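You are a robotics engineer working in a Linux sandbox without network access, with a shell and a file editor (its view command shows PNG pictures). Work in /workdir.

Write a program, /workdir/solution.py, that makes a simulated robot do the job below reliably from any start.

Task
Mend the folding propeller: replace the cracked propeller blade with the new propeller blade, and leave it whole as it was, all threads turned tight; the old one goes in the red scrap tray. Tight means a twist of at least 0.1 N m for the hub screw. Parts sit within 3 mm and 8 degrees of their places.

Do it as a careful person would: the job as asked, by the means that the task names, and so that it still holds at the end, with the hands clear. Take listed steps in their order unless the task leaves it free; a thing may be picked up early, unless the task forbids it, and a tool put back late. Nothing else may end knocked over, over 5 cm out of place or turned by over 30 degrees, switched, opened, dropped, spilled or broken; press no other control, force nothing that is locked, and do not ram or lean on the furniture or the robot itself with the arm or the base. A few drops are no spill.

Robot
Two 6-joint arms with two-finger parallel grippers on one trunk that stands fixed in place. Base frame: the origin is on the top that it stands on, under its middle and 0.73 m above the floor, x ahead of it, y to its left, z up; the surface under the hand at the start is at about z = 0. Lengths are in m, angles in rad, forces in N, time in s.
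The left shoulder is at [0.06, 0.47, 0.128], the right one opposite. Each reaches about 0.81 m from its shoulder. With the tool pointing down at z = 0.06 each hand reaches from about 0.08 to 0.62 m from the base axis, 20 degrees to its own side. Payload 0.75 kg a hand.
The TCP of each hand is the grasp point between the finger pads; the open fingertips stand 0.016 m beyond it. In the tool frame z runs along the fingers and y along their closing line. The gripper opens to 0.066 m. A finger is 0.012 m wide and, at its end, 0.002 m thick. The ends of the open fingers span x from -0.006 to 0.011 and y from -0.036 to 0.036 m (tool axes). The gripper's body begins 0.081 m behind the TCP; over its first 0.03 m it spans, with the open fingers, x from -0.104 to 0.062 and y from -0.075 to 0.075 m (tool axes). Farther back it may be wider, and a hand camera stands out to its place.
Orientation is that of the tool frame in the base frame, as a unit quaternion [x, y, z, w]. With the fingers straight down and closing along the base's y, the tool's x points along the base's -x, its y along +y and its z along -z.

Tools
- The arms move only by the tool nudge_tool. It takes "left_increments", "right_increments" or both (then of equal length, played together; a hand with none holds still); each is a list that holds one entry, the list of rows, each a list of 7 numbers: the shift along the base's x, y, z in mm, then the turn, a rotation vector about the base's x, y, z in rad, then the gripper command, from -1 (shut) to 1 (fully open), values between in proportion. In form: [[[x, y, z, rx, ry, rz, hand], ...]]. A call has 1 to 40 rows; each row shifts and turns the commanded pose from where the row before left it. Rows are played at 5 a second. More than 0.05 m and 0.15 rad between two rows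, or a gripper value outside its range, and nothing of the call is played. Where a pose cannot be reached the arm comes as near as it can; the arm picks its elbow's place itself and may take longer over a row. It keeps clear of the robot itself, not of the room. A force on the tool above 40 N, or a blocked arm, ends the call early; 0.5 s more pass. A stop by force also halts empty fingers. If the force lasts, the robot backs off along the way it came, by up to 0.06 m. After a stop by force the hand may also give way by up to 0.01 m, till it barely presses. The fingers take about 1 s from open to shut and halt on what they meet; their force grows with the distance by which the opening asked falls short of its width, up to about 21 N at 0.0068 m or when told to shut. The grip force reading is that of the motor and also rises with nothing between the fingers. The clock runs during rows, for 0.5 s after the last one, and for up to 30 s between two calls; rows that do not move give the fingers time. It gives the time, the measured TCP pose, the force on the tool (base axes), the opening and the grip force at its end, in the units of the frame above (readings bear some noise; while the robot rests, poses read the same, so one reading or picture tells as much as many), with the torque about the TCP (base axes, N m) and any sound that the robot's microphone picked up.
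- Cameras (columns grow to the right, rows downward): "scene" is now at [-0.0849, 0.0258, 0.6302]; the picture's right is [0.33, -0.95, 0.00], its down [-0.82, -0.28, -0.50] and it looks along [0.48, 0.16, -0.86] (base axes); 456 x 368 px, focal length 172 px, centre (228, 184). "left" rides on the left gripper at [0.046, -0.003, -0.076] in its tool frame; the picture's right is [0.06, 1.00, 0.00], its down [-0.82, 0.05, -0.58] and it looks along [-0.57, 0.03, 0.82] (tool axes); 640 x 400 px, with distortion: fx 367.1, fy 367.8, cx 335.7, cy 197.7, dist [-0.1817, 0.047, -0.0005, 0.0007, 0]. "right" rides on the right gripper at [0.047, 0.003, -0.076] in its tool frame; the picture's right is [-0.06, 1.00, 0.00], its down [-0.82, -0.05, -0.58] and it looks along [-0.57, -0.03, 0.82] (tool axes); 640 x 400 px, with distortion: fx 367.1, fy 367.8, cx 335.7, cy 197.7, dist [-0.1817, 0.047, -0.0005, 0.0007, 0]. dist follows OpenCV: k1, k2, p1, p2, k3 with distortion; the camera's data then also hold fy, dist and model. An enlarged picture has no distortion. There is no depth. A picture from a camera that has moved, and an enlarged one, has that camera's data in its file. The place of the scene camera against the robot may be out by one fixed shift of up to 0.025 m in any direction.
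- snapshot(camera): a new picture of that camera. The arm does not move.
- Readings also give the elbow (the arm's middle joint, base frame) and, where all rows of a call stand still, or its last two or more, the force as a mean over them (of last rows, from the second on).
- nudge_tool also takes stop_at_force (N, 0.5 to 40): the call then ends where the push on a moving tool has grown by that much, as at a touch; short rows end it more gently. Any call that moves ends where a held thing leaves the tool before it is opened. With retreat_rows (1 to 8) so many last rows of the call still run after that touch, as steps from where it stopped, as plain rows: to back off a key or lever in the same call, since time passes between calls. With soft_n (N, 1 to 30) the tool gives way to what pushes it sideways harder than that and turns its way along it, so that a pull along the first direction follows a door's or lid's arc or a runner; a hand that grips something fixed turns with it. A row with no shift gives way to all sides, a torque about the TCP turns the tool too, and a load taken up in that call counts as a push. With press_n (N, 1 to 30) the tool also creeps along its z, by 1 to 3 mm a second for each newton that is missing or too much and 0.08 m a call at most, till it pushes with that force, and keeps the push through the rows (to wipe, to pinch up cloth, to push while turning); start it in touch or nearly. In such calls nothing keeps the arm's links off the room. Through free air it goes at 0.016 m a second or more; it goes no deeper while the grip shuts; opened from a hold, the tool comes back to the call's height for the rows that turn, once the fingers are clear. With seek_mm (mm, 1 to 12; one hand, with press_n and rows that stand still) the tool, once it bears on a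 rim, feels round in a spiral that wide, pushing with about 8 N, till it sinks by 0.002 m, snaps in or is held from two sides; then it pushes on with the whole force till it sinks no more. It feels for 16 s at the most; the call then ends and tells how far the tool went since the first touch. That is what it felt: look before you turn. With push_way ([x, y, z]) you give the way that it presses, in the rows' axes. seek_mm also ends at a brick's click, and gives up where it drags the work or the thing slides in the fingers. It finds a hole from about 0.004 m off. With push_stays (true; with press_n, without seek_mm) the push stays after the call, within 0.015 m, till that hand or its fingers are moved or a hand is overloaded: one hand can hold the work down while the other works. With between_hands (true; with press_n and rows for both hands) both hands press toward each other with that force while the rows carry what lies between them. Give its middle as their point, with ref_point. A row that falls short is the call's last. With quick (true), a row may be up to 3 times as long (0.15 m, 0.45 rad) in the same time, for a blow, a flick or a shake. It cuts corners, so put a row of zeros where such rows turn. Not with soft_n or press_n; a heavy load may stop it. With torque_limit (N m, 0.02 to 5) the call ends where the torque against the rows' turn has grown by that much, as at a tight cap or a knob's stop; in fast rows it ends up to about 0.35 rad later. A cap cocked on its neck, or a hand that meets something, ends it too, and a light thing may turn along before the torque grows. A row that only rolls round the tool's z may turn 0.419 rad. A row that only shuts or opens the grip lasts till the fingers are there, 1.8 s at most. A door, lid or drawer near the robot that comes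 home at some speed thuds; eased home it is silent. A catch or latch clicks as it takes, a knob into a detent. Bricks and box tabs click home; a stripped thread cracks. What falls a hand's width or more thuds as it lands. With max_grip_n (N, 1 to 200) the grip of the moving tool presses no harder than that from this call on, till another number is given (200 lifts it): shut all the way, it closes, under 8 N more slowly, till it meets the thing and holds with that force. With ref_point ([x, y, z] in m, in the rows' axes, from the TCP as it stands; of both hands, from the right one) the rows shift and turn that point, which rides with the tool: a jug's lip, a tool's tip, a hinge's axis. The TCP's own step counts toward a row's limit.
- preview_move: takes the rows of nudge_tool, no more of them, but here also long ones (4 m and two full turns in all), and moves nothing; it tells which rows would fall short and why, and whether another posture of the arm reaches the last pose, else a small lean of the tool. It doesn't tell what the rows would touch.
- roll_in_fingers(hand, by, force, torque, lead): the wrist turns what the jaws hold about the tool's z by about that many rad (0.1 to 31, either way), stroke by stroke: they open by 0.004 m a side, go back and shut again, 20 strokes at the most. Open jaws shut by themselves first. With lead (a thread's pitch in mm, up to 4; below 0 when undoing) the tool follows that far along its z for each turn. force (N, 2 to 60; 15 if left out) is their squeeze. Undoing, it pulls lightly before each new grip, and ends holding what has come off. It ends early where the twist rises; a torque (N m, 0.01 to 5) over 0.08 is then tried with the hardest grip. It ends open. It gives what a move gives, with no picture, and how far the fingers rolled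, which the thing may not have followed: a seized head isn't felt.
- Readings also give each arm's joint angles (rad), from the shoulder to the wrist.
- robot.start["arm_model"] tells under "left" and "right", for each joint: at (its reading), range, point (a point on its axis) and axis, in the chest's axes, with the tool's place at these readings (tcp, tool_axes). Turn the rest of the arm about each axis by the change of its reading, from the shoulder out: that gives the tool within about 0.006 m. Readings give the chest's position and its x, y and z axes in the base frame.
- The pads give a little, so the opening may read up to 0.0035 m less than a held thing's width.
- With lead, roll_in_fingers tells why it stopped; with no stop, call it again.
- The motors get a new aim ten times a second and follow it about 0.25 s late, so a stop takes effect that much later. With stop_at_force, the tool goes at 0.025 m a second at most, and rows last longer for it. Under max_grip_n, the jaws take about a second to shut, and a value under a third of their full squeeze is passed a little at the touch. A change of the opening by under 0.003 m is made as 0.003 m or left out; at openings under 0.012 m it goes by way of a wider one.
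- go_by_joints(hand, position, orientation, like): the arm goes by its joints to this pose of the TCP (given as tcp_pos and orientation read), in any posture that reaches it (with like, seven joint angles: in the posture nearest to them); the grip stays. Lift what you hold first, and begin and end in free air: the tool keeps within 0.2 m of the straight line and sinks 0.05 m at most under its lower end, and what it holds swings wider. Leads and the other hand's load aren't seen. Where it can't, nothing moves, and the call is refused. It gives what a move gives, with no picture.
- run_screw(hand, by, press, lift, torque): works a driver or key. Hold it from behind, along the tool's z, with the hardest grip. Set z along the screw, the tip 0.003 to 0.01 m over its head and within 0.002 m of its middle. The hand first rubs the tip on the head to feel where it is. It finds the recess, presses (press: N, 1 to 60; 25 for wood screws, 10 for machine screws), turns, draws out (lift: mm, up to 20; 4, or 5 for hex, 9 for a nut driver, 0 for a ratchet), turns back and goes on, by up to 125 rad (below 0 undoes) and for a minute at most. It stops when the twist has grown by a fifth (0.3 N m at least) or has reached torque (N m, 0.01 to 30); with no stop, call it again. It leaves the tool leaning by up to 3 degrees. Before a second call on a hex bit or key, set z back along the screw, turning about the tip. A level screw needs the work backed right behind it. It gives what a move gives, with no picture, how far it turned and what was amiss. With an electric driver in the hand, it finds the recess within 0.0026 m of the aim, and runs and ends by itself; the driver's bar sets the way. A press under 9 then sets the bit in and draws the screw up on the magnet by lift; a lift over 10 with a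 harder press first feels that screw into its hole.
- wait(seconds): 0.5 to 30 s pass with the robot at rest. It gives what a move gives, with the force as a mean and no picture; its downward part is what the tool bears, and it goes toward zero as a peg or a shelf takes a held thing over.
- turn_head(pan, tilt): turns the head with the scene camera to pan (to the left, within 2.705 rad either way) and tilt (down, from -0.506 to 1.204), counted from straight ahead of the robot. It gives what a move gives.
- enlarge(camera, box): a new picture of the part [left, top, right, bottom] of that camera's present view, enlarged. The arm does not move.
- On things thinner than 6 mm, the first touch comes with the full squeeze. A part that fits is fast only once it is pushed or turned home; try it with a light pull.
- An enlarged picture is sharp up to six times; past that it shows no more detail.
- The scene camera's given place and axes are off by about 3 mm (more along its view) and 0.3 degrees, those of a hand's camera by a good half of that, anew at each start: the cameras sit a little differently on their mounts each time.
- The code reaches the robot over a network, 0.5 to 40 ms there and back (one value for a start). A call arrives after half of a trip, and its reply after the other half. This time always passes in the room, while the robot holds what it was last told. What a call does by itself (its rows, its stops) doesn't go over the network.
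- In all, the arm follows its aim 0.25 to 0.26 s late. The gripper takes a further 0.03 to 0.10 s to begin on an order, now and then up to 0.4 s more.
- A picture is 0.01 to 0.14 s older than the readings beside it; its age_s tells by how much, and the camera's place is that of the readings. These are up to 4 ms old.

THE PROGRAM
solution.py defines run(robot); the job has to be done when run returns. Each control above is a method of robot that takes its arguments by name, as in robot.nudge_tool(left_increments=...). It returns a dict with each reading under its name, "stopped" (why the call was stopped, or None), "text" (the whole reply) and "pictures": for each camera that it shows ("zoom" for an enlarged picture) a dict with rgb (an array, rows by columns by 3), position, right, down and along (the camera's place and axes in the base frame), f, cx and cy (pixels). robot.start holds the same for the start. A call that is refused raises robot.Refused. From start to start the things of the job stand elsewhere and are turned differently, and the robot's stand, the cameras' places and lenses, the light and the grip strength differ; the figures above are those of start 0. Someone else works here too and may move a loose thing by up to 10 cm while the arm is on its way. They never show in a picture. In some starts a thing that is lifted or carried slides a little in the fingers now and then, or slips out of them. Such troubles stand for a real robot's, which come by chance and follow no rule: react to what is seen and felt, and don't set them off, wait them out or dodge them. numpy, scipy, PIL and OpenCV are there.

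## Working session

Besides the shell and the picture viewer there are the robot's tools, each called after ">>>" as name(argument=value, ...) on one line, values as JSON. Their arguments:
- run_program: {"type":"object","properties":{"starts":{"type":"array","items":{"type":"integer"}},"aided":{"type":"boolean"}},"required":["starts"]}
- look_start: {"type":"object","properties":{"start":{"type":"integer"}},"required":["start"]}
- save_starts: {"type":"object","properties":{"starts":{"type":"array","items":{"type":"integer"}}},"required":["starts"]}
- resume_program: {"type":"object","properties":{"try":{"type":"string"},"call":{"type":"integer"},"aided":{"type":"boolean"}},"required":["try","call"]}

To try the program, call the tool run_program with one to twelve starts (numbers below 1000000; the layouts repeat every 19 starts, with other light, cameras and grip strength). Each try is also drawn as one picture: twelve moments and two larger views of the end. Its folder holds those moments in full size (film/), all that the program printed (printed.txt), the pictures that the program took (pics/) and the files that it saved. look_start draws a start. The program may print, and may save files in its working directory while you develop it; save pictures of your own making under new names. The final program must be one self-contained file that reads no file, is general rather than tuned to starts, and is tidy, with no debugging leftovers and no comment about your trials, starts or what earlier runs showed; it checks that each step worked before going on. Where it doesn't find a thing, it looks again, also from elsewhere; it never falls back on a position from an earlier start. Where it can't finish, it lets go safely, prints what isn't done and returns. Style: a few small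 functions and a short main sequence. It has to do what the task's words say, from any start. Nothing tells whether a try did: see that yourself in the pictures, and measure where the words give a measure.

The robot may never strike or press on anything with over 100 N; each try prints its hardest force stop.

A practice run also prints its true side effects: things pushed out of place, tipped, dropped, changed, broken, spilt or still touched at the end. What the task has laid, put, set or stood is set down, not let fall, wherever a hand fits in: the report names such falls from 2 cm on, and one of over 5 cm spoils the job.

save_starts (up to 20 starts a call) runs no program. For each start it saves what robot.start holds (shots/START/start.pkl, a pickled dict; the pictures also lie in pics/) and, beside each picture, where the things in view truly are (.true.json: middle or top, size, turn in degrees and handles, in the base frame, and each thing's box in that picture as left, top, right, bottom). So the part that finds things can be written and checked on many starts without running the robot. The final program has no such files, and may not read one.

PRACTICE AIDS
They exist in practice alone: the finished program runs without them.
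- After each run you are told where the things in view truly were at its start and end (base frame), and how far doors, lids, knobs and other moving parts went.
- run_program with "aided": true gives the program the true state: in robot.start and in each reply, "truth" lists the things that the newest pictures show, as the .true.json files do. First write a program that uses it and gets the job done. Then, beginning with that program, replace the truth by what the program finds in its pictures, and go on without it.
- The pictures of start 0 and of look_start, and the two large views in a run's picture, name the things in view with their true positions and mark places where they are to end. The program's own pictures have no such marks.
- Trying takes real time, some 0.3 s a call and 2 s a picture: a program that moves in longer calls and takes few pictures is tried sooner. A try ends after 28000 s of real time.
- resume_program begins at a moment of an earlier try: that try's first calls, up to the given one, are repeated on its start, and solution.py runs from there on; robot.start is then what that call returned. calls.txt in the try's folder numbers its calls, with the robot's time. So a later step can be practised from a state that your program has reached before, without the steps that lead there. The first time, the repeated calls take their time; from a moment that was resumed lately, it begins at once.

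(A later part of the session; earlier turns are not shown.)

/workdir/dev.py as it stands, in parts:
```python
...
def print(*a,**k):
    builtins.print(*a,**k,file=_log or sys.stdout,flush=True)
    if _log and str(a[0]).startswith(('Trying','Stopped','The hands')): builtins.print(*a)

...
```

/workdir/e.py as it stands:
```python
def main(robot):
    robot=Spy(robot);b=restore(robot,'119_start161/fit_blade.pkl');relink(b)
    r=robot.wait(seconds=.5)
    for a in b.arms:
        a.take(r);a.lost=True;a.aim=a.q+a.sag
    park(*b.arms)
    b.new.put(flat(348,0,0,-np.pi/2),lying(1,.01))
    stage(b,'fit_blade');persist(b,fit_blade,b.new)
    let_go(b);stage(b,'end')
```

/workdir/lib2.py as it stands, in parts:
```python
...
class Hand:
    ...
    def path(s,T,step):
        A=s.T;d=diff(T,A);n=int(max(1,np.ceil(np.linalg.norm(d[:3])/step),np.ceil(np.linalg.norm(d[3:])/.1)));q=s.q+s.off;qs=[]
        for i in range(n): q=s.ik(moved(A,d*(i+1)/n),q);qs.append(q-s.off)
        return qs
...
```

View /tmp/h.png

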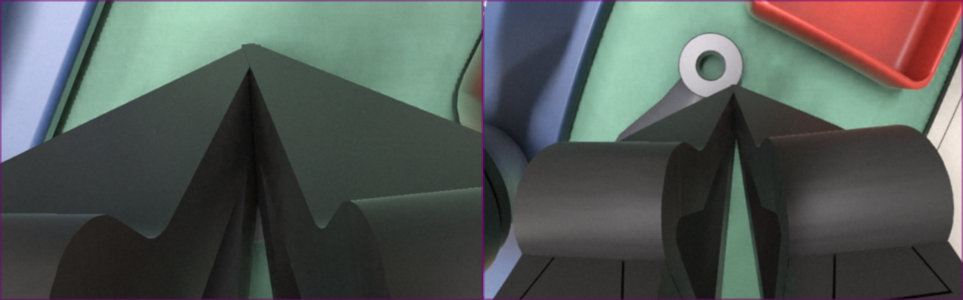

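```bash
cd /workdir && : > e.py && ./fin && cp solution.py solution_final_124.py && cp job.py job_v11.py && python3 - <<'EOF'
import ast,builtins,re
src=open('/workdir/solution.py').read();t=ast.parse(src)
defs={n.name for n in ast.walk(t) if isinstance(n,(ast.FunctionDef,ast.ClassDef))}
stored={n.id for n in ast.walk(t) if isinstance(n,ast.Name) and isinstance(n.ctx,ast.Store)}|{a.arg for n in ast.walk(t) if isinstance(n,ast.arguments) for a in n.args+n.kwonlyargs+[x for x in (n.vararg,n.kwarg) if x]}
imps={(a.asname or a.name) for n in ast.walk(t) if isinstance(n,(ast.Import,ast.ImportFrom)) for a in n.names}
exc={n.name for n in ast.walk(t) if isinstance(n,ast.ExceptHandler) and n.name}
loads={n.id for n in ast.walk(t) if isinstance(n,ast.Name) and isinstance(n.ctx,ast.Load)}|set()
attrs={n.attr for n in ast.walk(t) if isinstance(n,ast.Attribute)}
print('undefined',loads-defs-stored-imps-exc-set(dir(builtins)))
print('unused',{d for d in defs|imps if d not in loads|attrs and not d.startswith('__')})
print('debug',re.findall(r'#D|open\(|pickle|truth',src),len(src.splitlines()))
EOF
diff solution_final_111.py solution.py; md5sum solution.py
```

```text
undefined set()
unused {'run'}
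debug [] 1614
1001c1001
< def hand_hits(T, points):
---
> def hand_hits(T, points, shut=False):
1005c1005
<     fingers = (z < 16) & (np.abs(x - 3) < 17 - .3 * z) & (np.abs(y) < 32 - .4 * z)
---
>     fingers = (z < 16) & (np.abs(x - 3) < 17 - .3 * z) & (np.abs(y) < (14 if shut else 32) - .4 * z)
1014c1014
<         clear = place[2, 3] > 50 or not hand_hits(T, obstacles)
---
>         clear = place[2, 3] > 50 or not hand_hits(T, obstacles, shut=not grip.width)
1251a1252,1276
> def hooks(way):
>     """The shut fingers with one corner in a blade's ring, the hand leaning roughly the way it is to pull."""
>     return [Grip(down(0, 0, 4, way + skew + np.pi * (pitch < 0), pitch) @ pose((6 * np.sign(pitch), 0, -16)), 0)
>             for skew in (0, -.5, .5) for pitch in (.4, -.4, .25, -.25)]
> 
> 
> def drag_clear(bench, blade):
>     """Drags a blade by its ring away from what leaves no room for a grip; tells whether an arm can."""
>     ways = np.radians(np.r_[-180:180:30])
>     shifts = np.array([flat(45 * np.cos(way), 45 * np.sin(way)) for way in ways])
>     room = clearance(bench)((blade.pose @ shifts)[:, :3, 3])
>     for i in np.argsort(-room)[:np.sum(room > 18)]:
>         for hook, arm in product(hooks(ways[i]), bench.arms):
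>             if all(can_take(bench, arm, place[None], hook) for place in (blade.pose, blade.pose @ shifts[i])):
>                 approach(bench, arm, blade, Grip(above(hook.pose, 12), 16))
>                 arm.jaws(0)
>                 arm.press(blade.pose @ hook.pose)
>                 arm.press(blade.pose @ shifts[i] @ hook.pose, 3)
>                 arm.go(above(arm.pose, 40), 4)
>                 arm.jaws(FULL_OPEN)
>                 search(bench, blade)
>                 return True
>     return False
> 
> 
1272a1298
>         bring_to(bench, blade, list(product(bench.arms, BLADE_GRIPS)))
1290c1316,1317
<         if not (hand_over(bench, blade, takers) or hand_over(bench, blade, any_grip) or shift_on_edge(bench, blade)):
---
>         if not (hand_over(bench, blade, takers) or hand_over(bench, blade, any_grip)
>                 or shift_on_edge(bench, blade) or drag_clear(bench, blade)):
a7838f75da26ec3a627eb1da51692181  solution.py
```

>>> run_program(starts=[169,170,171,172,173,174,175,176,177,178,179,180])

```text
start 169: the program ran to its end; ended at 1401 s after 1099 calls; force stops 0; side effects: none; picture: runs/124_start169/film.png
truly, at the start (base frame, m): propeller blade middle [0.305, -0.004, 0.067], turned 90.0 degrees; propeller blade middle [0.061, 0.107, 0.005], turned 178.0 degrees; hub plate middle [0.305, -0.1, 0.08], turned -90.0 degrees; spinner cap middle [0.305, -0.1, 0.094], turned -90.0 degrees; cracked propeller blade middle [0.305, -0.196, 0.067], turned -90.0 degrees; scrap top [0.42, 0.12, 0.004], turned -90.0 degrees; red scrap tray middle [0.42, 0.12, 0.011], turned -90.0 degrees; screw block middle [0.408, -0.122, 0.004], turned -104.0 degrees; cross screwdriver middle [0.142, -0.205, 0.015], turned 65.0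 degrees; propeller leaflet middle [0.58, -0.067, 0.133], turned -90.0 degrees; camera lens middle [0.41, 0.355, 0.015], turned -90.0 degrees; lens cap middle [0.225, 0.355, 0.006], turned -90.0 degrees; gimbal yoke middle [0.57, -0.43, 0.033], turned -92.0 degrees; large silver thumb nut middle [0.225, 0.43, 0.007], turned -90.0 degrees; survey camera middle [0.41, 0.465, 0.022], turned -90.0 degrees
truly, at the end (base frame, m): propeller blade middle [0.305, -0.004, 0.067], turned 90.0 degrees; propeller blade middle [0.304, -0.196, 0.067], turned -90.0 degrees; hub plate middle [0.305, -0.099, 0.08], turned -87.0 degrees; spinner cap middle [0.305, -0.1, 0.094], turned -90.0 degrees; cracked propeller blade middle [0.422, 0.119, 0.009], turned -90.0 degrees; scrap top [0.42, 0.12, 0.004], turned -90.0 degrees; lens cap middle [0.225, 0.355, 0.006], turned -90.0 degrees; camera lens middle [0.41, 0.355, 0.015], turned -90.0 degrees; large silver thumb nut middle [0.225, 0.43, 0.007], turned -90.0 degrees; survey camera middle [0.41, 0.465, 0.022], turned -90.0 degrees; pan motor middle [0.225, 0.505, 0.01], turned -90.0 degrees; cross screwdriver middle [0.142, -0.205, 0.015], turned 65.0 degrees; screw block middle [0.408, -0.122, 0.004], turned -104.0 degrees; red scrap tray middle [0.42, 0.12, 0.011], turned -90.0 degrees; gimbal yoke middle [0.57, -0.43, 0.033], turned -92.0 degrees; gimbal mounting plate middle [0.31, 0.63, 0.024], turned -90.0 degrees

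start 170: the program ran to its end; ended at 1475 s after 1161 calls; force stops 0; side effects: none; picture: runs/124_start170/film.png
truly, at the start (base frame, m): propeller blade middle [0.305, -0.004, 0.067], turned 90.0 degrees; propeller blade middle [0.186, 0.161, 0.005], turned 144.0 degrees; hub plate middle [0.305, -0.1, 0.08], turned -90.0 degrees; spinner cap middle [0.305, -0.1, 0.094], turned -90.0 degrees; cracked propeller blade middle [0.305, -0.196, 0.067], turned -90.0 degrees; scrap top [0.42, 0.12, 0.004], turned -90.0 degrees; red scrap tray middle [0.42, 0.12, 0.011], turned -90.0 degrees; propeller leaflet middle [0.594, -0.055, 0.133], turned -90.0 degrees; screw block middle [0.406, -0.13, 0.004], turned -117.0 degrees; cross screwdriver middle [0.11, -0.225, 0.015], turned 91.0 degrees; camera lens middle [0.41, 0.355, 0.015], turned -90.0 degrees; lens cap middle [0.225, 0.355, 0.006], turned -90.0 degrees; gimbal yoke middle [0.57, -0.43, 0.033], turned -92.0 degrees; large silver thumb nut middle [0.225, 0.43, 0.007], turned -90.0 degrees; survey camera middle [0.41, 0.465, 0.022], turned -90.0 degrees
truly, at the end (base frame, m): propeller blade middle [0.305, -0.004, 0.067], turned 90.0 degrees; propeller blade middle [0.304, -0.196, 0.067], turned -90.0 degrees; hub plate middle [0.305, -0.099, 0.08], turned -88.0 degrees; spinner cap middle [0.305, -0.1, 0.094], turned -90.0 degrees; cracked propeller blade middle [0.418, 0.12, 0.009], turned -90.0 degrees; scrap top [0.42, 0.12, 0.004], turned -90.0 degrees; lens cap middle [0.225, 0.355, 0.006], turned -90.0 degrees; camera lens middle [0.41, 0.355, 0.015], turned -90.0 degrees; large silver thumb nut middle [0.225, 0.43, 0.007], turned -90.0 degrees; survey camera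 middle [0.41, 0.465, 0.022], turned -90.0 degrees; pan motor middle [0.225, 0.505, 0.01], turned -90.0 degrees; cross screwdriver middle [0.11, -0.225, 0.015], turned 91.0 degrees; screw block middle [0.406, -0.13, 0.004], turned -117.0 degrees; red scrap tray middle [0.42, 0.12, 0.011], turned -90.0 degrees; gimbal yoke middle [0.57, -0.43, 0.033], turned -92.0 degrees; gimbal mounting plate middle [0.31, 0.63, 0.024], turned -90.0 degrees

start 171: the program ran to its end; ended at 1654 s after 1305 calls; force stops 0; side effects: none; picture: runs/124_start171/film.png
truly, at the start (base frame, m): propeller blade middle [0.305, 0.096, 0.067], turned 90.0 degrees; propeller blade middle [0.125, 0.093, 0.005], turned -66.0 degrees; hub plate middle [0.305, 0.0, 0.08], turned -90.0 degrees; spinner cap middle [0.305, 0.0, 0.094], turned -90.0 degrees; cracked propeller blade middle [0.305, -0.096, 0.067], turned -90.0 degrees; scrap top [0.42, 0.22, 0.004], turned -90.0 degrees; red scrap tray middle [0.42, 0.22, 0.011], turned -90.0 degrees; screw block middle [0.43, 0.017, 0.004], turned -120.0 degrees; propeller leaflet middle [0.589, 0.02, 0.133], turned -89.0 degrees; cross screwdriver middle [0.115, -0.178, 0.015], turned 106.0 degrees; camera lens middle [0.41, 0.455, 0.015], turned -90.0 degrees; gimbal yoke middle [0.57, -0.33, 0.033], turned -92.0 degrees; lens cap middle [0.225, 0.455, 0.006], turned -90.0 degrees
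truly, at the end (base frame, m): propeller blade middle [0.305, 0.096, 0.067], turned 90.0 degrees; propeller blade middle [0.304, -0.096, 0.067], turned -91.0 degrees; hub plate middle [0.305, 0.001, 0.08], turned -93.0 degrees; spinner cap middle [0.305, 0.0, 0.094], turned -90.0 degrees; cracked propeller blade middle [0.419, 0.222, 0.009], turned -90.0 degrees; scrap top [0.42, 0.22, 0.004], turned -90.0 degrees; lens cap middle [0.225, 0.455, 0.006], turned -90.0 degrees; camera lens middle [0.41, 0.455, 0.015], turned -90.0 degrees; red scrap tray middle [0.42, 0.22, 0.011], turned -90.0 degrees; large silver thumb nut middle [0.225, 0.53, 0.007], turned -90.0 degrees; cross screwdriver middle [0.115, -0.178, 0.015], turned 106.0 degrees; survey camera middle [0.41, 0.565, 0.022], turned -90.0 degrees; gimbal yoke middle [0.57, -0.33, 0.033], turned -92.0 degrees; pan motor middle [0.225, 0.605, 0.01], turned -90.0 degrees; screw block middle [0.43, 0.017, 0.004], turned -120.0 degrees; propeller leaflet middle [0.589, 0.02, 0.133], turned -89.0 degrees
Trying again: the new blade is not where it was

start 172: the program ran to its end; ended at 1472 s after 1156 calls; force stops 0; side effects: none; picture: runs/124_start172/film.png
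truly, at the start (base frame, m): propeller blade middle [0.355, 0.046, 0.067], turned 90.0 degrees; propeller blade middle [0.194, 0.057, 0.005], turned -133.0 degrees; hub plate middle [0.355, -0.05, 0.08], turned -90.0 degrees; spinner cap middle [0.355, -0.05, 0.094], turned -90.0 degrees; cracked propeller blade middle [0.355, -0.146, 0.067], turned -90.0 degrees; scrap top [0.47, 0.17, 0.004], turned -90.0 degrees; red scrap tray middle [0.47, 0.17, 0.011], turned -90.0 degrees; cross screwdriver middle [0.173, -0.236, 0.015], turned 78.0 degrees; screw block middle [0.423, -0.137, 0.004], turned -96.0 degrees; propeller leaflet middle [0.639, -0.084, 0.133], turned -91.0 degrees; lens cap middle [0.275, 0.405, 0.006], turned -90.0 degrees; camera lens middle [0.46, 0.405, 0.015], turned -90.0 degrees
truly, at the end (base frame, m): propeller blade middle [0.355, 0.046, 0.067], turned 90.0 degrees; propeller blade middle [0.354, -0.146, 0.067], turned -90.0 degrees; hub plate middle [0.356, -0.05, 0.08], turned -90.0 degrees; spinner cap middle [0.355, -0.05, 0.094], turned -90.0 degrees; cracked propeller blade middle [0.471, 0.173, 0.009], turned -90.0 degrees; scrap top [0.47, 0.17, 0.004], turned -90.0 degrees; lens cap middle [0.275, 0.405, 0.006], turned -90.0 degrees; large silver thumb nut middle [0.275, 0.48, 0.007], turned -90.0 degrees; cross screwdriver middle [0.173, -0.236, 0.015], turned 78.0 degrees; camera lens middle [0.46, 0.405, 0.015], turned -90.0 degrees; pan motor middle [0.275, 0.555, 0.01], turned -90.0 degrees; screw block middle [0.423, -0.136, 0.004], turned -95.0 degrees; survey camera middle [0.46, 0.515, 0.022], turned -90.0 degrees; red scrap tray middle [0.47, 0.17, 0.011], turned -90.0 degrees; gimbal yoke middle [0.62, -0.38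, 0.033], turned -92.0 degrees; gimbal mounting plate middle [0.36, 0.68, 0.024], turned -90.0 degrees

start 173: the program ran to its end; ended at 1412 s after 1105 calls; force stops 0; side effects: none; picture: runs/124_start173/film.png
truly, at the start (base frame, m): propeller blade middle [0.355, 0.046, 0.067], turned 90.0 degrees; propeller blade middle [0.185, 0.082, 0.005], turned 171.0 degrees; hub plate middle [0.355, -0.05, 0.08], turned -90.0 degrees; spinner cap middle [0.355, -0.05, 0.094], turned -90.0 degrees; cracked propeller blade middle [0.355, -0.146, 0.067], turned -90.0 degrees; scrap top [0.47, 0.17, 0.004], turned -90.0 degrees; screw block middle [0.455, -0.158, 0.004], turned -113.0 degrees; cross screwdriver middle [0.377, -0.308, 0.015], turned 45.0 degrees; red scrap tray middle [0.47, 0.17, 0.011], turned -90.0 degrees; propeller leaflet middle [0.626, -0.075, 0.133], turned -90.0 degrees; lens cap middle [0.275, 0.405, 0.006], turned -90.0 degrees; gimbal yoke middle [0.62, -0.38, 0.033], turned -92.0 degrees
truly, at the end (base frame, m): propeller blade middle [0.355, 0.046, 0.067], turned 90.0 degrees; propeller blade middle [0.354, -0.146, 0.067], turned -91.0 degrees; hub plate middle [0.356, -0.05, 0.08], turned -88.0 degrees; spinner cap middle [0.355, -0.05, 0.094], turned -89.0 degrees; cracked propeller blade middle [0.472, 0.171, 0.009], turned -90.0 degrees; scrap top [0.47, 0.17, 0.004], turned -90.0 degrees; cross screwdriver middle [0.377, -0.308, 0.015], turned 45.0 degrees; lens cap middle [0.275, 0.405, 0.006], turned -90.0 degrees; large silver thumb nut middle [0.275, 0.48, 0.007], turned -90.0 degrees; camera lens middle [0.46, 0.405, 0.015], turned -90.0 degrees; pan motor middle [0.275, 0.555, 0.01],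 turned -90.0 degrees; red scrap tray middle [0.47, 0.17, 0.011], turned -90.0 degrees; survey camera middle [0.46, 0.515, 0.022], turned -90.0 degrees; screw block middle [0.455, -0.158, 0.004], turned -113.0 degrees; gimbal yoke middle [0.62, -0.38, 0.033], turned -92.0 degrees; gimbal mounting plate middle [0.36, 0.68, 0.024], turned -90.0 degrees

start 174: the program ran to its end; ended at 1502 s after 1170 calls; force stops 0; side effects: none; picture: runs/124_start174/film.png
truly, at the start (base frame, m): propeller blade middle [0.255, 0.046, 0.067], turned 90.0 degrees; propeller blade middle [0.19, 0.233, 0.005], turned -125.0 degrees; hub plate middle [0.255, -0.05, 0.08], turned -90.0 degrees; spinner cap middle [0.255, -0.05, 0.094], turned -90.0 degrees; cracked propeller blade middle [0.255, -0.146, 0.067], turned -90.0 degrees; scrap top [0.347, 0.028, 0.004], turned -89.0 degrees; screw block middle [0.347, -0.211, 0.004], turned -62.0 degrees; red scrap tray middle [0.347, 0.028, 0.011], turned -89.0 degrees; propeller leaflet middle [0.519, 0.015, 0.133], turned -92.0 degrees; cross screwdriver middle [0.115, -0.156, 0.015], turned 61.0 degrees; gimbal yoke middle [0.52, -0.38, 0.033], turned -92.0 degrees; camera lens middle [0.36, 0.405, 0.015], turned -90.0 degrees; lens cap middle [0.175, 0.405, 0.006], turned -90.0 degrees
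truly, at the end (base frame, m): propeller blade middle [0.255, 0.046, 0.067], turned 90.0 degrees; propeller blade middle [0.254, -0.146, 0.067], turned -91.0 degrees; hub plate middle [0.255, -0.049, 0.08], turned -89.0 degrees; spinner cap middle [0.255, -0.05, 0.094], turned -90.0 degrees; cracked propeller blade middle [0.36, 0.024, 0.009], turned 81.0 degrees; scrap top [0.347, 0.028, 0.004], turned -89.0 degrees; camera lens middle [0.36, 0.405, 0.015], turned -90.0 degrees; screw block middle [0.347, -0.211, 0.004], turned -62.0 degrees; lens cap middle [0.175, 0.405, 0.006], turned -90.0 degrees; survey camera middle [0.36, 0.515, 0.022], turned -90.0 degrees; large silver thumb nut middle [0.175, 0.48, 0.007], turned -90.0 degrees; gimbal yoke middle [0.52, -0.38, 0.033], turned -92.0 degrees; cross screwdriver middle [0.115, -0.156, 0.015], turned 61.0 degrees; pan motor middle [0.175, 0.555, 0.01], turned -90.0 degrees; red scrap tray middle [0.347, 0.028, 0.011], turned -89.0 degrees; propeller leaflet middle [0.519, 0.015, 0.133], turned -92.0 degrees

start 175: the program ran to its end; ended at 1404 s after 1094 calls; force stops 0; side effects: none; picture: runs/124_start175/film.png
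truly, at the start (base frame, m): propeller blade middle [0.355, -0.054, 0.067], turned 90.0 degrees; propeller blade middle [0.162, -0.085, 0.005], turned -46.0 degrees; hub plate middle [0.355, -0.15, 0.08], turned -90.0 degrees; spinner cap middle [0.355, -0.15, 0.094], turned -90.0 degrees; cracked propeller blade middle [0.355, -0.246, 0.067], turned -90.0 degrees; scrap top [0.47, 0.07, 0.004], turned -90.0 degrees; red scrap tray middle [0.47, 0.07, 0.011], turned -90.0 degrees; cross screwdriver middle [0.269, -0.349, 0.015], turned 114.0 degrees; screw block middle [0.462, -0.307, 0.004], turned -124.0 degrees; lens cap middle [0.275, 0.305, 0.006], turned -90.0 degrees; propeller leaflet middle [0.635, -0.139, 0.133], turned -92.0 degrees; camera lens middle [0.46, 0.305, 0.015], turned -90.0 degrees
truly, at the end (base frame, m): propeller blade middle [0.355, -0.054, 0.067], turned 90.0 degrees; propeller blade middle [0.354, -0.246, 0.067], turned -91.0 degrees; hub plate middle [0.355, -0.149, 0.08], turned -88.0 degrees; spinner cap middle [0.355, -0.15, 0.094], turned -89.0 degrees; cracked propeller blade middle [0.466, 0.08, 0.009], turned -90.0 degrees; scrap top [0.47, 0.07, 0.004], turned -90.0 degrees; cross screwdriver middle [0.269, -0.349, 0.015], turned 114.0 degrees; lens cap middle [0.275, 0.305, 0.006], turned -90.0 degrees; large silver thumb nut middle [0.275, 0.38, 0.007], turned -90.0 degrees; pan motor middle [0.275, 0.455, 0.01], turned -90.0 degrees; camera lens middle [0.46, 0.305, 0.015], turned -90.0 degrees; screw block middle [0.462, -0.307, 0.004], turned -124.0 degrees; survey camera middle [0.46, 0.415, 0.022], turned -90.0 degrees; gimbal mounting plate middle [0.36, 0.58, 0.024], turned -90.0 degrees; red scrap tray middle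 [0.47, 0.07, 0.011], turned -90.0 degrees; propeller leaflet middle [0.635, -0.139, 0.133], turned -92.0 degrees

start 176: the program ran to its end; ended at 1564 s after 1227 calls; force stops 0; side effects: none; picture: runs/124_start176/film.png
truly, at the start (base frame, m): propeller blade middle [0.305, 0.046, 0.067], turned 90.0 degrees; propeller blade middle [0.061, 0.144, 0.005], turned 33.0 degrees; hub plate middle [0.305, -0.05, 0.08], turned -90.0 degrees; spinner cap middle [0.305, -0.05, 0.094], turned -90.0 degrees; cracked propeller blade middle [0.305, -0.146, 0.067], turned -90.0 degrees; scrap top [0.42, 0.17, 0.004], turned -90.0 degrees; screw block middle [0.402, -0.201, 0.004], turned -113.0 degrees; cross screwdriver middle [0.134, -0.133, 0.015], turned 118.0 degrees; red scrap tray middle [0.42, 0.17, 0.011], turned -90.0 degrees; propeller leaflet middle [0.594, -0.029, 0.133], turned -90.0 degrees; gimbal yoke middle [0.57, -0.38, 0.033], turned -92.0 degrees; lens cap middle [0.225, 0.405, 0.006], turned -90.0 degrees; camera lens middle [0.41, 0.405, 0.015], turned -90.0 degrees
truly, at the end (base frame, m): propeller blade middle [0.305, 0.046, 0.067], turned 90.0 degrees; propeller blade middle [0.305, -0.146, 0.067], turned -89.0 degrees; hub plate middle [0.305, -0.049, 0.08], turned -88.0 degrees; spinner cap middle [0.305, -0.05, 0.094], turned -88.0 degrees; cracked propeller blade middle [0.42, 0.173, 0.009], turned -91.0 degrees; scrap top [0.42, 0.17, 0.004], turned -90.0 degrees; lens cap middle [0.225, 0.405, 0.006], turned -90.0 degrees; camera lens middle [0.41, 0.405, 0.015], turned -90.0 degrees; large silver thumb nut middle [0.225, 0.48, 0.007], turned -90.0 degrees; screw block middle [0.402, -0.201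, 0.004], turned -113.0 degrees; survey camera middle [0.41, 0.515, 0.022], turned -90.0 degrees; red scrap tray middle [0.42, 0.17, 0.011], turned -90.0 degrees; pan motor middle [0.225, 0.555, 0.01], turned -90.0 degrees; cross screwdriver middle [0.134, -0.133, 0.015], turned 118.0 degrees; gimbal yoke middle [0.57, -0.38, 0.033], turned -92.0 degrees; gimbal mounting plate middle [0.31, 0.68, 0.024], turned -90.0 degrees

start 177: the program ran to its end; ended at 1531 s after 1212 calls; force stops 0; side effects: none; picture: runs/124_start177/film.png
truly, at the start (base frame, m): propeller blade middle [0.305, 0.046, 0.067], turned 90.0 degrees; propeller blade middle [0.142, 0.074, 0.005], turned -128.0 degrees; hub plate middle [0.305, -0.05, 0.08], turned -90.0 degrees; spinner cap middle [0.305, -0.05, 0.094], turned -90.0 degrees; cracked propeller blade middle [0.305, -0.146, 0.067], turned -90.0 degrees; scrap top [0.42, 0.17, 0.004], turned -90.0 degrees; red scrap tray middle [0.42, 0.17, 0.011], turned -90.0 degrees; screw block middle [0.386, -0.032, 0.004], turned -77.0 degrees; propeller leaflet middle [0.581, 0.012, 0.133], turned -88.0 degrees; cross screwdriver middle [0.156, -0.258, 0.015], turned 78.0 degrees; camera lens middle [0.41, 0.405, 0.015], turned -90.0 degrees; lens cap middle [0.225, 0.405, 0.006], turned -90.0 degrees; large silver thumb nut middle [0.225, 0.48, 0.007], turned -90.0 degrees
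truly, at the end (base frame, m): propeller blade middle [0.305, 0.046, 0.067], turned 90.0 degrees; propeller blade middle [0.304, -0.146, 0.067], turned -91.0 degrees; hub plate middle [0.305, -0.049, 0.08], turned -87.0 degrees; spinner cap middle [0.305, -0.05, 0.094], turned -90.0 degrees; cracked propeller blade middle [0.423, 0.169, 0.009], turned -90.0 degrees; scrap top [0.42, 0.17, 0.004], turned -90.0 degrees; lens cap middle [0.225, 0.405, 0.006], turned -90.0 degrees; camera lens middle [0.41, 0.405, 0.015], turned -90.0 degrees; cross screwdriver middle [0.156, -0.258, 0.015], turned 78.0 degrees; large silver thumb nut middle [0.225, 0.48, 0.007], turned -90.0 degrees; survey camera middle [0.41, 0.515, 0.022], turned -90.0 degrees; red scrap tray middle [0.42, 0.17, 0.011], turned -90.0 degrees; pan motor middle [0.225, 0.555, 0.01], turned -90.0 degrees; gimbal yoke middle [0.57, -0.38, 0.033], turned -92.0 degrees; screw block middle [0.386, -0.032, 0.004], turned -77.0 degrees; gimbal mounting plate middle [0.31, 0.68, 0.024], turned -90.0 degrees
Trying again: the cracked blade is not where it was

start 178: the program ran to its end; ended at 1431 s after 1118 calls; force stops 0; side effects: none; picture: runs/124_start178/film.png
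truly, at the start (base frame, m): propeller blade middle [0.355, 0.046, 0.067], turned 90.0 degrees; propeller blade middle [0.173, 0.041, 0.005], turned -155.0 degrees; hub plate middle [0.355, -0.05, 0.08], turned -90.0 degrees; spinner cap middle [0.355, -0.05, 0.094], turned -90.0 degrees; cracked propeller blade middle [0.355, -0.146, 0.067], turned -90.0 degrees; scrap top [0.47, 0.17, 0.004], turned -90.0 degrees; screw block middle [0.459, -0.202, 0.004], turned -71.0 degrees; red scrap tray middle [0.47, 0.17, 0.011], turned -90.0 degrees; cross screwdriver middle [0.176, -0.215, 0.015], turned 52.0 degrees; propeller leaflet middle [0.637, -0.043, 0.133], turned -91.0 degrees; lens cap middle [0.275, 0.405, 0.006], turned -90.0 degrees; camera lens middle [0.46, 0.405, 0.015], turned -90.0 degrees
truly, at the end (base frame, m): propeller blade middle [0.355, 0.046, 0.067], turned 90.0 degrees; propeller blade middle [0.354, -0.146, 0.067], turned -90.0 degrees; hub plate middle [0.355, -0.049, 0.08], turned -87.0 degrees; spinner cap middle [0.355, -0.05, 0.094], turned -88.0 degrees; cracked propeller blade middle [0.47, 0.174, 0.009], turned -90.0 degrees; scrap top [0.47, 0.17, 0.004], turned -90.0 degrees; lens cap middle [0.275, 0.405, 0.006], turned -90.0 degrees; large silver thumb nut middle [0.275, 0.48, 0.007], turned -90.0 degrees; camera lens middle [0.46, 0.405, 0.015], turned -90.0 degrees; cross screwdriver middle [0.176, -0.215, 0.015], turned 50.0 degrees; screw block middle [0.459, -0.202, 0.004], turned -72.0 degrees; pan motor middle [0.275, 0.555, 0.01], turned -90.0 degrees; survey camera middle [0.46, 0.515, 0.022], turned -90.0 degrees; red scrap tray middle [0.47, 0.17, 0.011], turned -90.0 degrees; gimbal yoke middle [0.62, -0.38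, 0.033], turned -92.0 degrees; gimbal mounting plate middle [0.36, 0.68, 0.024], turned -90.0 degrees
Trying again: the new blade is not where it was

start 179: the program ran to its end; ended at 1528 s after 1215 calls; force stops 0; side effects: none; picture: runs/124_start179/film.png
truly, at the start (base frame, m): propeller blade middle [0.355, 0.046, 0.067], turned 90.0 degrees; propeller blade middle [0.191, 0.049, 0.005], turned -26.0 degrees; hub plate middle [0.355, -0.05, 0.08], turned -90.0 degrees; spinner cap middle [0.355, -0.05, 0.094], turned -90.0 degrees; cracked propeller blade middle [0.355, -0.146, 0.067], turned -90.0 degrees; scrap top [0.47, 0.17, 0.004], turned -90.0 degrees; cross screwdriver middle [0.165, -0.235, 0.015], turned 67.0 degrees; red scrap tray middle [0.47, 0.17, 0.011], turned -90.0 degrees; screw block middle [0.462, -0.112, 0.004], turned -117.0 degrees; lens cap middle [0.275, 0.405, 0.006], turned -90.0 degrees; camera lens middle [0.46, 0.405, 0.015], turned -90.0 degrees; propeller leaflet middle [0.63, -0.029, 0.133], turned -93.0 degrees; large silver thumb nut middle [0.275, 0.48, 0.007], turned -90.0 degrees; gimbal yoke middle [0.62, -0.38, 0.033], turned -92.0 degrees
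truly, at the end (base frame, m): propeller blade middle [0.355, 0.046, 0.067], turned 90.0 degrees; propeller blade middle [0.367, -0.144, 0.072], turned -81.0 degrees; hub plate middle [0.355, -0.049, 0.08], turned -88.0 degrees; spinner cap middle [0.355, -0.05, 0.094], turned -88.0 degrees; cracked propeller blade middle [0.47, 0.17, 0.009], turned -90.0 degrees; scrap top [0.47, 0.17, 0.004], turned -90.0 degrees; lens cap middle [0.275, 0.405, 0.006], turned -90.0 degrees; large silver thumb nut middle [0.275, 0.48, 0.007], turned -90.0 degrees; cross screwdriver middle [0.165, -0.235, 0.015], turned 67.0 degrees; camera lens middle [0.46, 0.405, 0.015], turned -90.0 degrees; pan motor middle [0.275, 0.555, 0.01], turned -90.0 degrees; survey camera middle [0.46, 0.515, 0.022], turned -90.0 degrees; red scrap tray middle [0.47, 0.17, 0.011], turned -90.0 degrees; screw block middle [0.462, -0.112, 0.004], turned -117.0 degrees; gimbal yoke middle [0.62, -0.38, 0.033], turned -92.0 degrees; gimbal mounting plate middle [0.36, 0.68, 0.024], turned -90.0 degrees
Trying again: the hub plate has left the fingers

start 180: the program ran to its end; ended at 1441 s after 1155 calls; force stops 0; side effects: none; picture: runs/124_start180/film.png
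truly, at the start (base frame, m): propeller blade middle [0.255, 0.046, 0.067], turned 90.0 degrees; propeller blade middle [0.164, 0.031, 0.005], turned -69.0 degrees; hub plate middle [0.255, -0.05, 0.08], turned -90.0 degrees; spinner cap middle [0.255, -0.05, 0.094], turned -90.0 degrees; cracked propeller blade middle [0.255, -0.146, 0.067], turned -90.0 degrees; scrap top [0.37, 0.17, 0.004], turned -90.0 degrees; red scrap tray middle [0.37, 0.17, 0.011], turned -90.0 degrees; propeller leaflet middle [0.531, -0.024, 0.133], turned -87.0 degrees; screw block middle [0.382, -0.201, 0.004], turned -83.0 degrees; cross screwdriver middle [0.037, -0.174, 0.015], turned 102.0 degrees; camera lens middle [0.36, 0.405, 0.015], turned -90.0 degrees; lens cap middle [0.175, 0.405, 0.006], turned -90.0 degrees
truly, at the end (base frame, m): propeller blade middle [0.255, 0.046, 0.067], turned 90.0 degrees; propeller blade middle [0.254, -0.145, 0.067], turned -90.0 degrees; hub plate middle [0.255, -0.05, 0.08], turned -88.0 degrees; spinner cap middle [0.255, -0.05, 0.094], turned -89.0 degrees; cracked propeller blade middle [0.369, 0.173, 0.009], turned -90.0 degrees; scrap top [0.37, 0.17, 0.004], turned -90.0 degrees; camera lens middle [0.36, 0.405, 0.015], turned -90.0 degrees; lens cap middle [0.175, 0.405, 0.006], turned -90.0 degrees; screw block middle [0.382, -0.201, 0.004], turned -83.0 degrees; red scrap tray middle [0.37, 0.17, 0.011], turned -90.0 degrees; survey camera middle [0.36, 0.515, 0.022], turned -90.0 degrees; large silver thumb nut middle [0.175, 0.48, 0.007], turned -90.0 degrees; gimbal yoke middle [0.52, -0.38, 0.033], turned -92.0 degrees; pan motor middle [0.175, 0.555, 0.01], turned -90.0 degrees; cross screwdriver middle [0.037, -0.174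, 0.015], turned 102.0 degrees; propeller leaflet middle [0.531, -0.024, 0.133], turned -87.0 degrees
```

```bash
cd /workdir; R=runs/124_start179; cat $R/printed.txt; ls $R/film; ls $R/pics | grep -c png; grep -n "^def mount" -A48 job.py | grep -v '#D' | cut -c1-150; grep -n -i "left the\|thud\|stopp" $R/calls.txt | head
```

```text
Trying again: the hub plate has left the fingers
00_0s.png
01_43s.png
02_90s.png
03_152s.png
04_237s.png
05_363s.png
06_558s.png
07_691s.png
08_852s.png
09_1052s.png
10_1293s.png
11_1528s.png
289
672:def mount(bench, part, entry, catch, push, aim=(0, 0), attempts=9):
673-    """Lowers a held part over its peg and pushes it home.
674-
675-    It meets the peg at the entry's height above its seat, and is on it once it has sunk to the catch's.
676-    The cap slides in the fingers under the push, so its snap tells that it is home.
677-    """
678-    arm, seat = bench.right, lambda: flat(*aim) @ bench.jig.pose @ part.seat
679-    hand, height = lambda up: above(seat(), up) @ inv(part.local), lambda: (part.pose - seat())[2, 3]
681-    travel(arm, hand(entry + 20))
682-    arm.go(hand(entry + 20))
683-    arm.heard = ''
684-    for attempt in range(attempts):
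685-        if not line_up(bench, part, lambda: hand(entry + 5)):
686-            continue
687-        aside = .35 * np.sqrt(attempt) * np.array([-np.sin(2.4 * attempt - 2.4), -np.cos(2.4 * attempt - 2.4)])
688-        arm.trim(flat(*aside) @ hand(entry + 3), .9, part.local[:3, 3])
689-        arm.press(above(arm.pose, entry - 7 - height()))
690-        arm.wiggle()
692-        if height() < catch:
693-            arm.press(above(arm.pose, -push - height()), 3)
695-            if 'snap' in arm.heard if part is bench.cap else height() < 3 and norm((part.pose - seat())[:2, 3]) < 4:
696-                break
697-        arm.go(above(arm.pose, entry + 5 - height()), 5)
698-    else:
699-        put_aside(bench, part)
700-        raise Mishap(f'the {part.name} does not go onto the hub in this grip')
701-    arm.press(arm.pose)
702-    arm.jaws(part.grip.width + 10)
703-    part.put(part.seat, (.4, .4, .3, .003, .003, .03), bench.jig)
704-    arm.go(above(arm.pose, 30), 5)
705-    if not sight(bench, arm, part, apply(part.pose, (0, 0, 8)), 100):
706-        raise Mishap(f'the {part.name} does not sit on the hub')
708-
709-
710-# ---------------------------------------------------------------- the screws
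711-
712-SWEEP, SCREW_GAP, HEAD_GAP = .55, 18, 9.8
713-THREAD, PAST_SEAT = 6., .06  # in turns, of 1 mm each
714-
715-
716-def screw_grip(bench, screw, height, roll=0):
717-    """The tool's pose round a screw's head, with the fingertips so high above the plate."""
718-    return bench.plate.pose @ down(*screw.place, 19.2 + height, np.pi * (screw.x > 0)) @ pose((1.5, 0, 0), (0, 0, roll))
719-
720-
```

View /workdir/runs/124_start179/film.png

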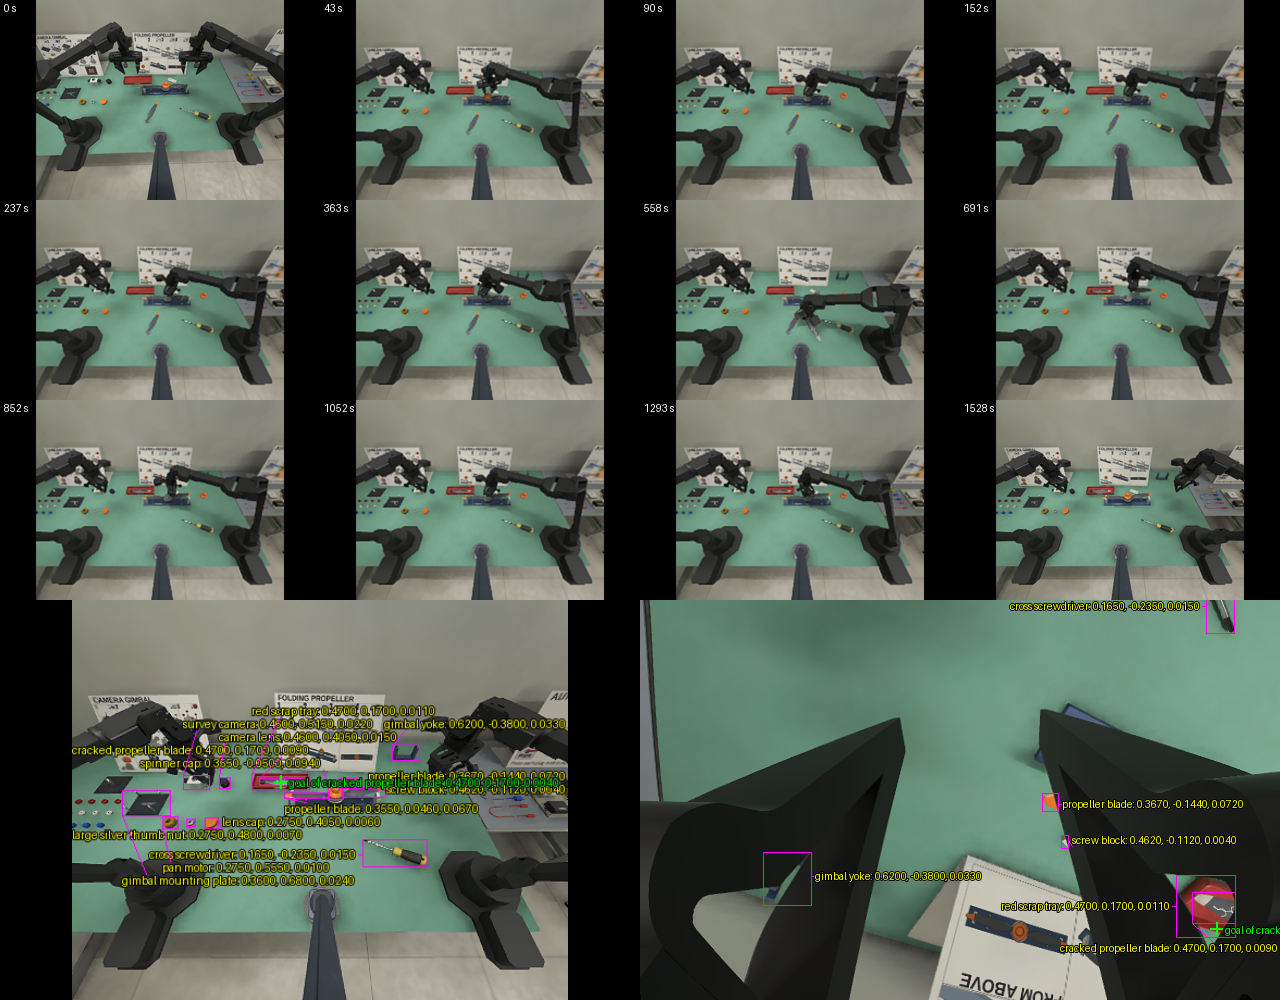

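```bash
cd /workdir && R=runs/124_start179; python3 - <<'EOF'
import cv2,numpy as np,glob,os,re
R='/workdir/runs/124_start179'
calls={int(l.split()[0]):l.split() for l in open(R+'/calls.txt') if l[0].isdigit()}
fs=sorted(glob.glob(R+'/pics/*.png'),key=lambda f:int(os.path.basename(f).split('_')[0]))
num=lambda f:int(os.path.basename(f).split('_')[0])
sel=[f for f in fs if num(f) in calls and 640<float(calls[num(f)][1])<900]
print(len(sel),[(os.path.basename(f),calls[num(f)][1]) for f in sel][:60])
sel=sel[:40]
ims=[]
for f in sel:
    i=cv2.resize(cv2.imread(f),(240,170));cv2.putText(i,'%d %s'%(num(f),calls[num(f)][1]),(3,14),0,.5,(0,255,255),1);ims.append(i)
while len(ims)%8: ims.append(ims[0]*0)
cv2.imwrite('/tmp/h.png',np.vstack([np.hstack(ims[k:k+8]) for k in range(0,len(ims),8)]))
EOF
```

```text
49 [('509_left.png', '644.7'), ('512_left.png', '645.9'), ('515_zoom.png', '650.4'), ('525_zoom.png', '671.0'), ('527_left.png', '673.5'), ('530_zoom.png', '676.2'), ('532_zoom.png', '678.6'), ('539_zoom.png', '694.9'), ('540_zoom.png', '694.9'), ('544_left.png', '697.2'), ('547_left.png', '699.9'), ('550_zoom.png', '702.2'), ('559_left.png', '712.5'), ('561_zoom.png', '713.6'), ('572_right.png', '723.6'), ('575_right.png', '728.3'), ('578_zoom.png', '732.3'), ('589_zoom.png', '747.4'), ('591_right.png', '750.2'), ('593_zoom.png', '752.6'), ('595_zoom.png', '756.2'), ('598_zoom.png', '760.4'), ('600_zoom.png', '767.0'), ('608_zoom.png', '779.4'), ('610_right.png', '780.4'), ('612_zoom.png', '783.9'), ('614_zoom.png', '786.5'), ('617_zoom.png', '790.0'), ('619_zoom.png', '791.0'), ('631_zoom.png', '807.0'), ('635_right.png', '809.5'), ('638_right.png', '813.2'), ('641_zoom.png', '818.6'), ('655_zoom.png', '833.4'), ('657_zoom.png', '838.2'), ('660_right.png', '842.3'), ('663_right.png',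 '844.3'), ('666_right.png', '847.8'), ('669_right.png', '850.2'), ('672_right.png', '852.5'), ('674_zoom.png', '854.1'), ('677_zoom.png', '857.5'), ('679_zoom.png', '860.6'), ('682_right.png', '865.1'), ('685_right.png', '867.4'), ('689_zoom.png', '872.5'), ('700_zoom.png', '886.8'), ('702_zoom.png', '890.8'), ('705_zoom.png', '894.9')]
```

View /tmp/h.png

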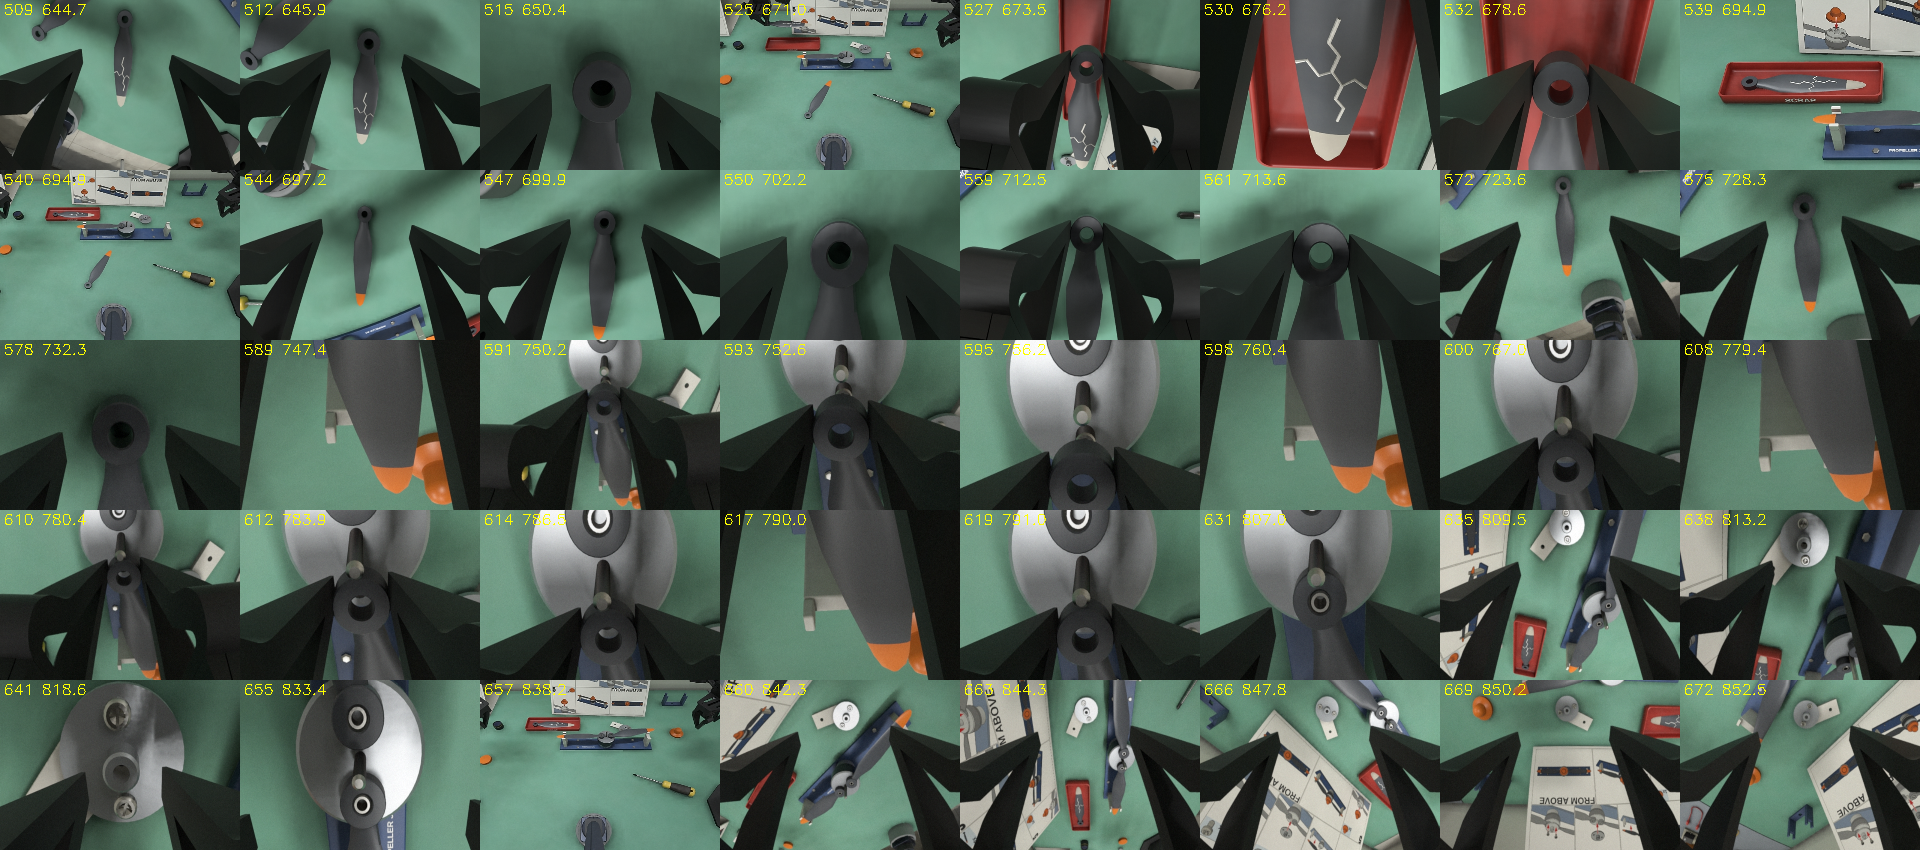

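```bash
cd /workdir && sed -n '/^def line_up/,/^def mount/p' job.py | grep -v '#D$'; sed -n '/^def examine/,/^def /p' job.py | grep -v '#D$'; grep -n "FORK\|^TIP\|^BLADE =" models.py | cut -c1-200; sed -n '/^def fit(/,/^def /p' core.py job.py | grep -v '#D$'
```

```text
def line_up(bench, part, hand):
    """Brings a held part to a pose just over its peg, and a blade's tip over its fork; tells whether all is in sight."""
    examine(bench, part)
    watch_hub(bench, part)
    bench.right.go(hand(), 5)
    check_hold(bench, part)
    part.put(part.local, (.3, .1, .3, .003, .015, .005), bench.right)
    under_tip = part is bench.new and watch_tip(part)
    if under_tip:
        fit(under_tip, bench.jig, FORK, .3)
    return watch_hub(bench, part)


def mount(bench, part, entry, catch, push, aim=(0, 0), attempts=9):
def examine(bench, thing):
    """Measures how a thing sits in the fingers: it may have slid, and a blade may droop."""
    check_hold(bench, thing)
    arm, tip_in_view = thing.parent, thing.grip is RING_GRIP
    thing.put(thing.local, (2, .4, 2, .008, .1 if tip_in_view else .04, .04), arm)
    if thing.outlines is BLADE and not (tip_in_view and watch_tip(thing)):
        sight(bench, arm, thing)
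    sight(bench, arm, thing, apply(arm.pose, (0, 0, 12)), 95)


def watch_support(bench, thing, support):
23:FORK = [(grid((13 * side, 17.5 * side), (-164, -152), (62, 70.5)), 'any') for side in (-1, 1)]
31:BLADE = [(RING, 'any'), (lathe([(5.2, 10)]), 'any'), *AEROFOIL]
def fit(view, body, outlines=None, least=.4):
    """Corrects the belief so that the body's outlines match the picture; tells whether they do."""
    belief, outlines = body.belief, outlines or body.outlines
    total, share = np.zeros(len(belief.cov)), 0
    middle = apply(body.pose, [np.vstack([hull for hull, _ in outlines]).mean(0)])
    slope = pixel_slopes(view, middle)[0] @ (body.twists() - view.eye.twists())
    radius = int(min(3 * np.sqrt(np.diag(slope @ belief.cov @ slope.T).max()) + 4, 110))
    shift = view.best_shift(placed(body, outlines), radius)
    pixel = max(.6, .25 * view.focal[0] / norm(middle - view.eye.pose[:3, 3]))
    for reach in [r for r in (20, 14, 9) if r < radius / 3] + [max(r, 2 + pixel) for r in (6, 4, 3, 2.5)]:
        found, count = [], 0
        for hull, channel in placed(body, outlines):
            points, u, normal = view.outline(hull)
            offset, good = view.edges(channel, u + shift, normal, reach)
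            found.append(np.c_[points, normal, offset + normal @ shift][good])
            count += len(u)
        found = np.vstack(found)
        if len(found) < 8:
            share = 0
            break
        A = np.einsum('ni,nij->nj', found[:, 3:5], pixel_slopes(view, found[:, :3]))
        G = body.twists() - view.eye.twists()
        spread, wanted = G @ belief.cov @ G.T, found[:, 5] + A @ G @ total
        miss, shift = found[:, 5] - found[:, 3:5] @ shift, np.zeros(2)
        for scale in np.geomspace(reach, max(reach / 6, .6, pixel / 2), 8):
            weight = (1 + (miss / scale) ** 2) ** -2 / pixel ** 2 * min(.5, 30 / len(found))
            info = A.T @ (A * weight[:, None])
            gain = belief.cov @ G.T @ inv(np.eye(6) + info @ spread)
            step = gain @ A.T @ (weight * wanted)
            miss = wanted - A @ G @ step
        belief.correct(step - total)
        total, share = step, np.sum(np.abs(miss) < .4 + pixel) / count
    if share >= least:
        belief.cov -= gain @ info @ G @ belief.cov
        belief.cov = (belief.cov + belief.cov.T) / 2
    else:
        belief.correct(-total)
    return share >= least


def chart(views, xs, ys, z):
```

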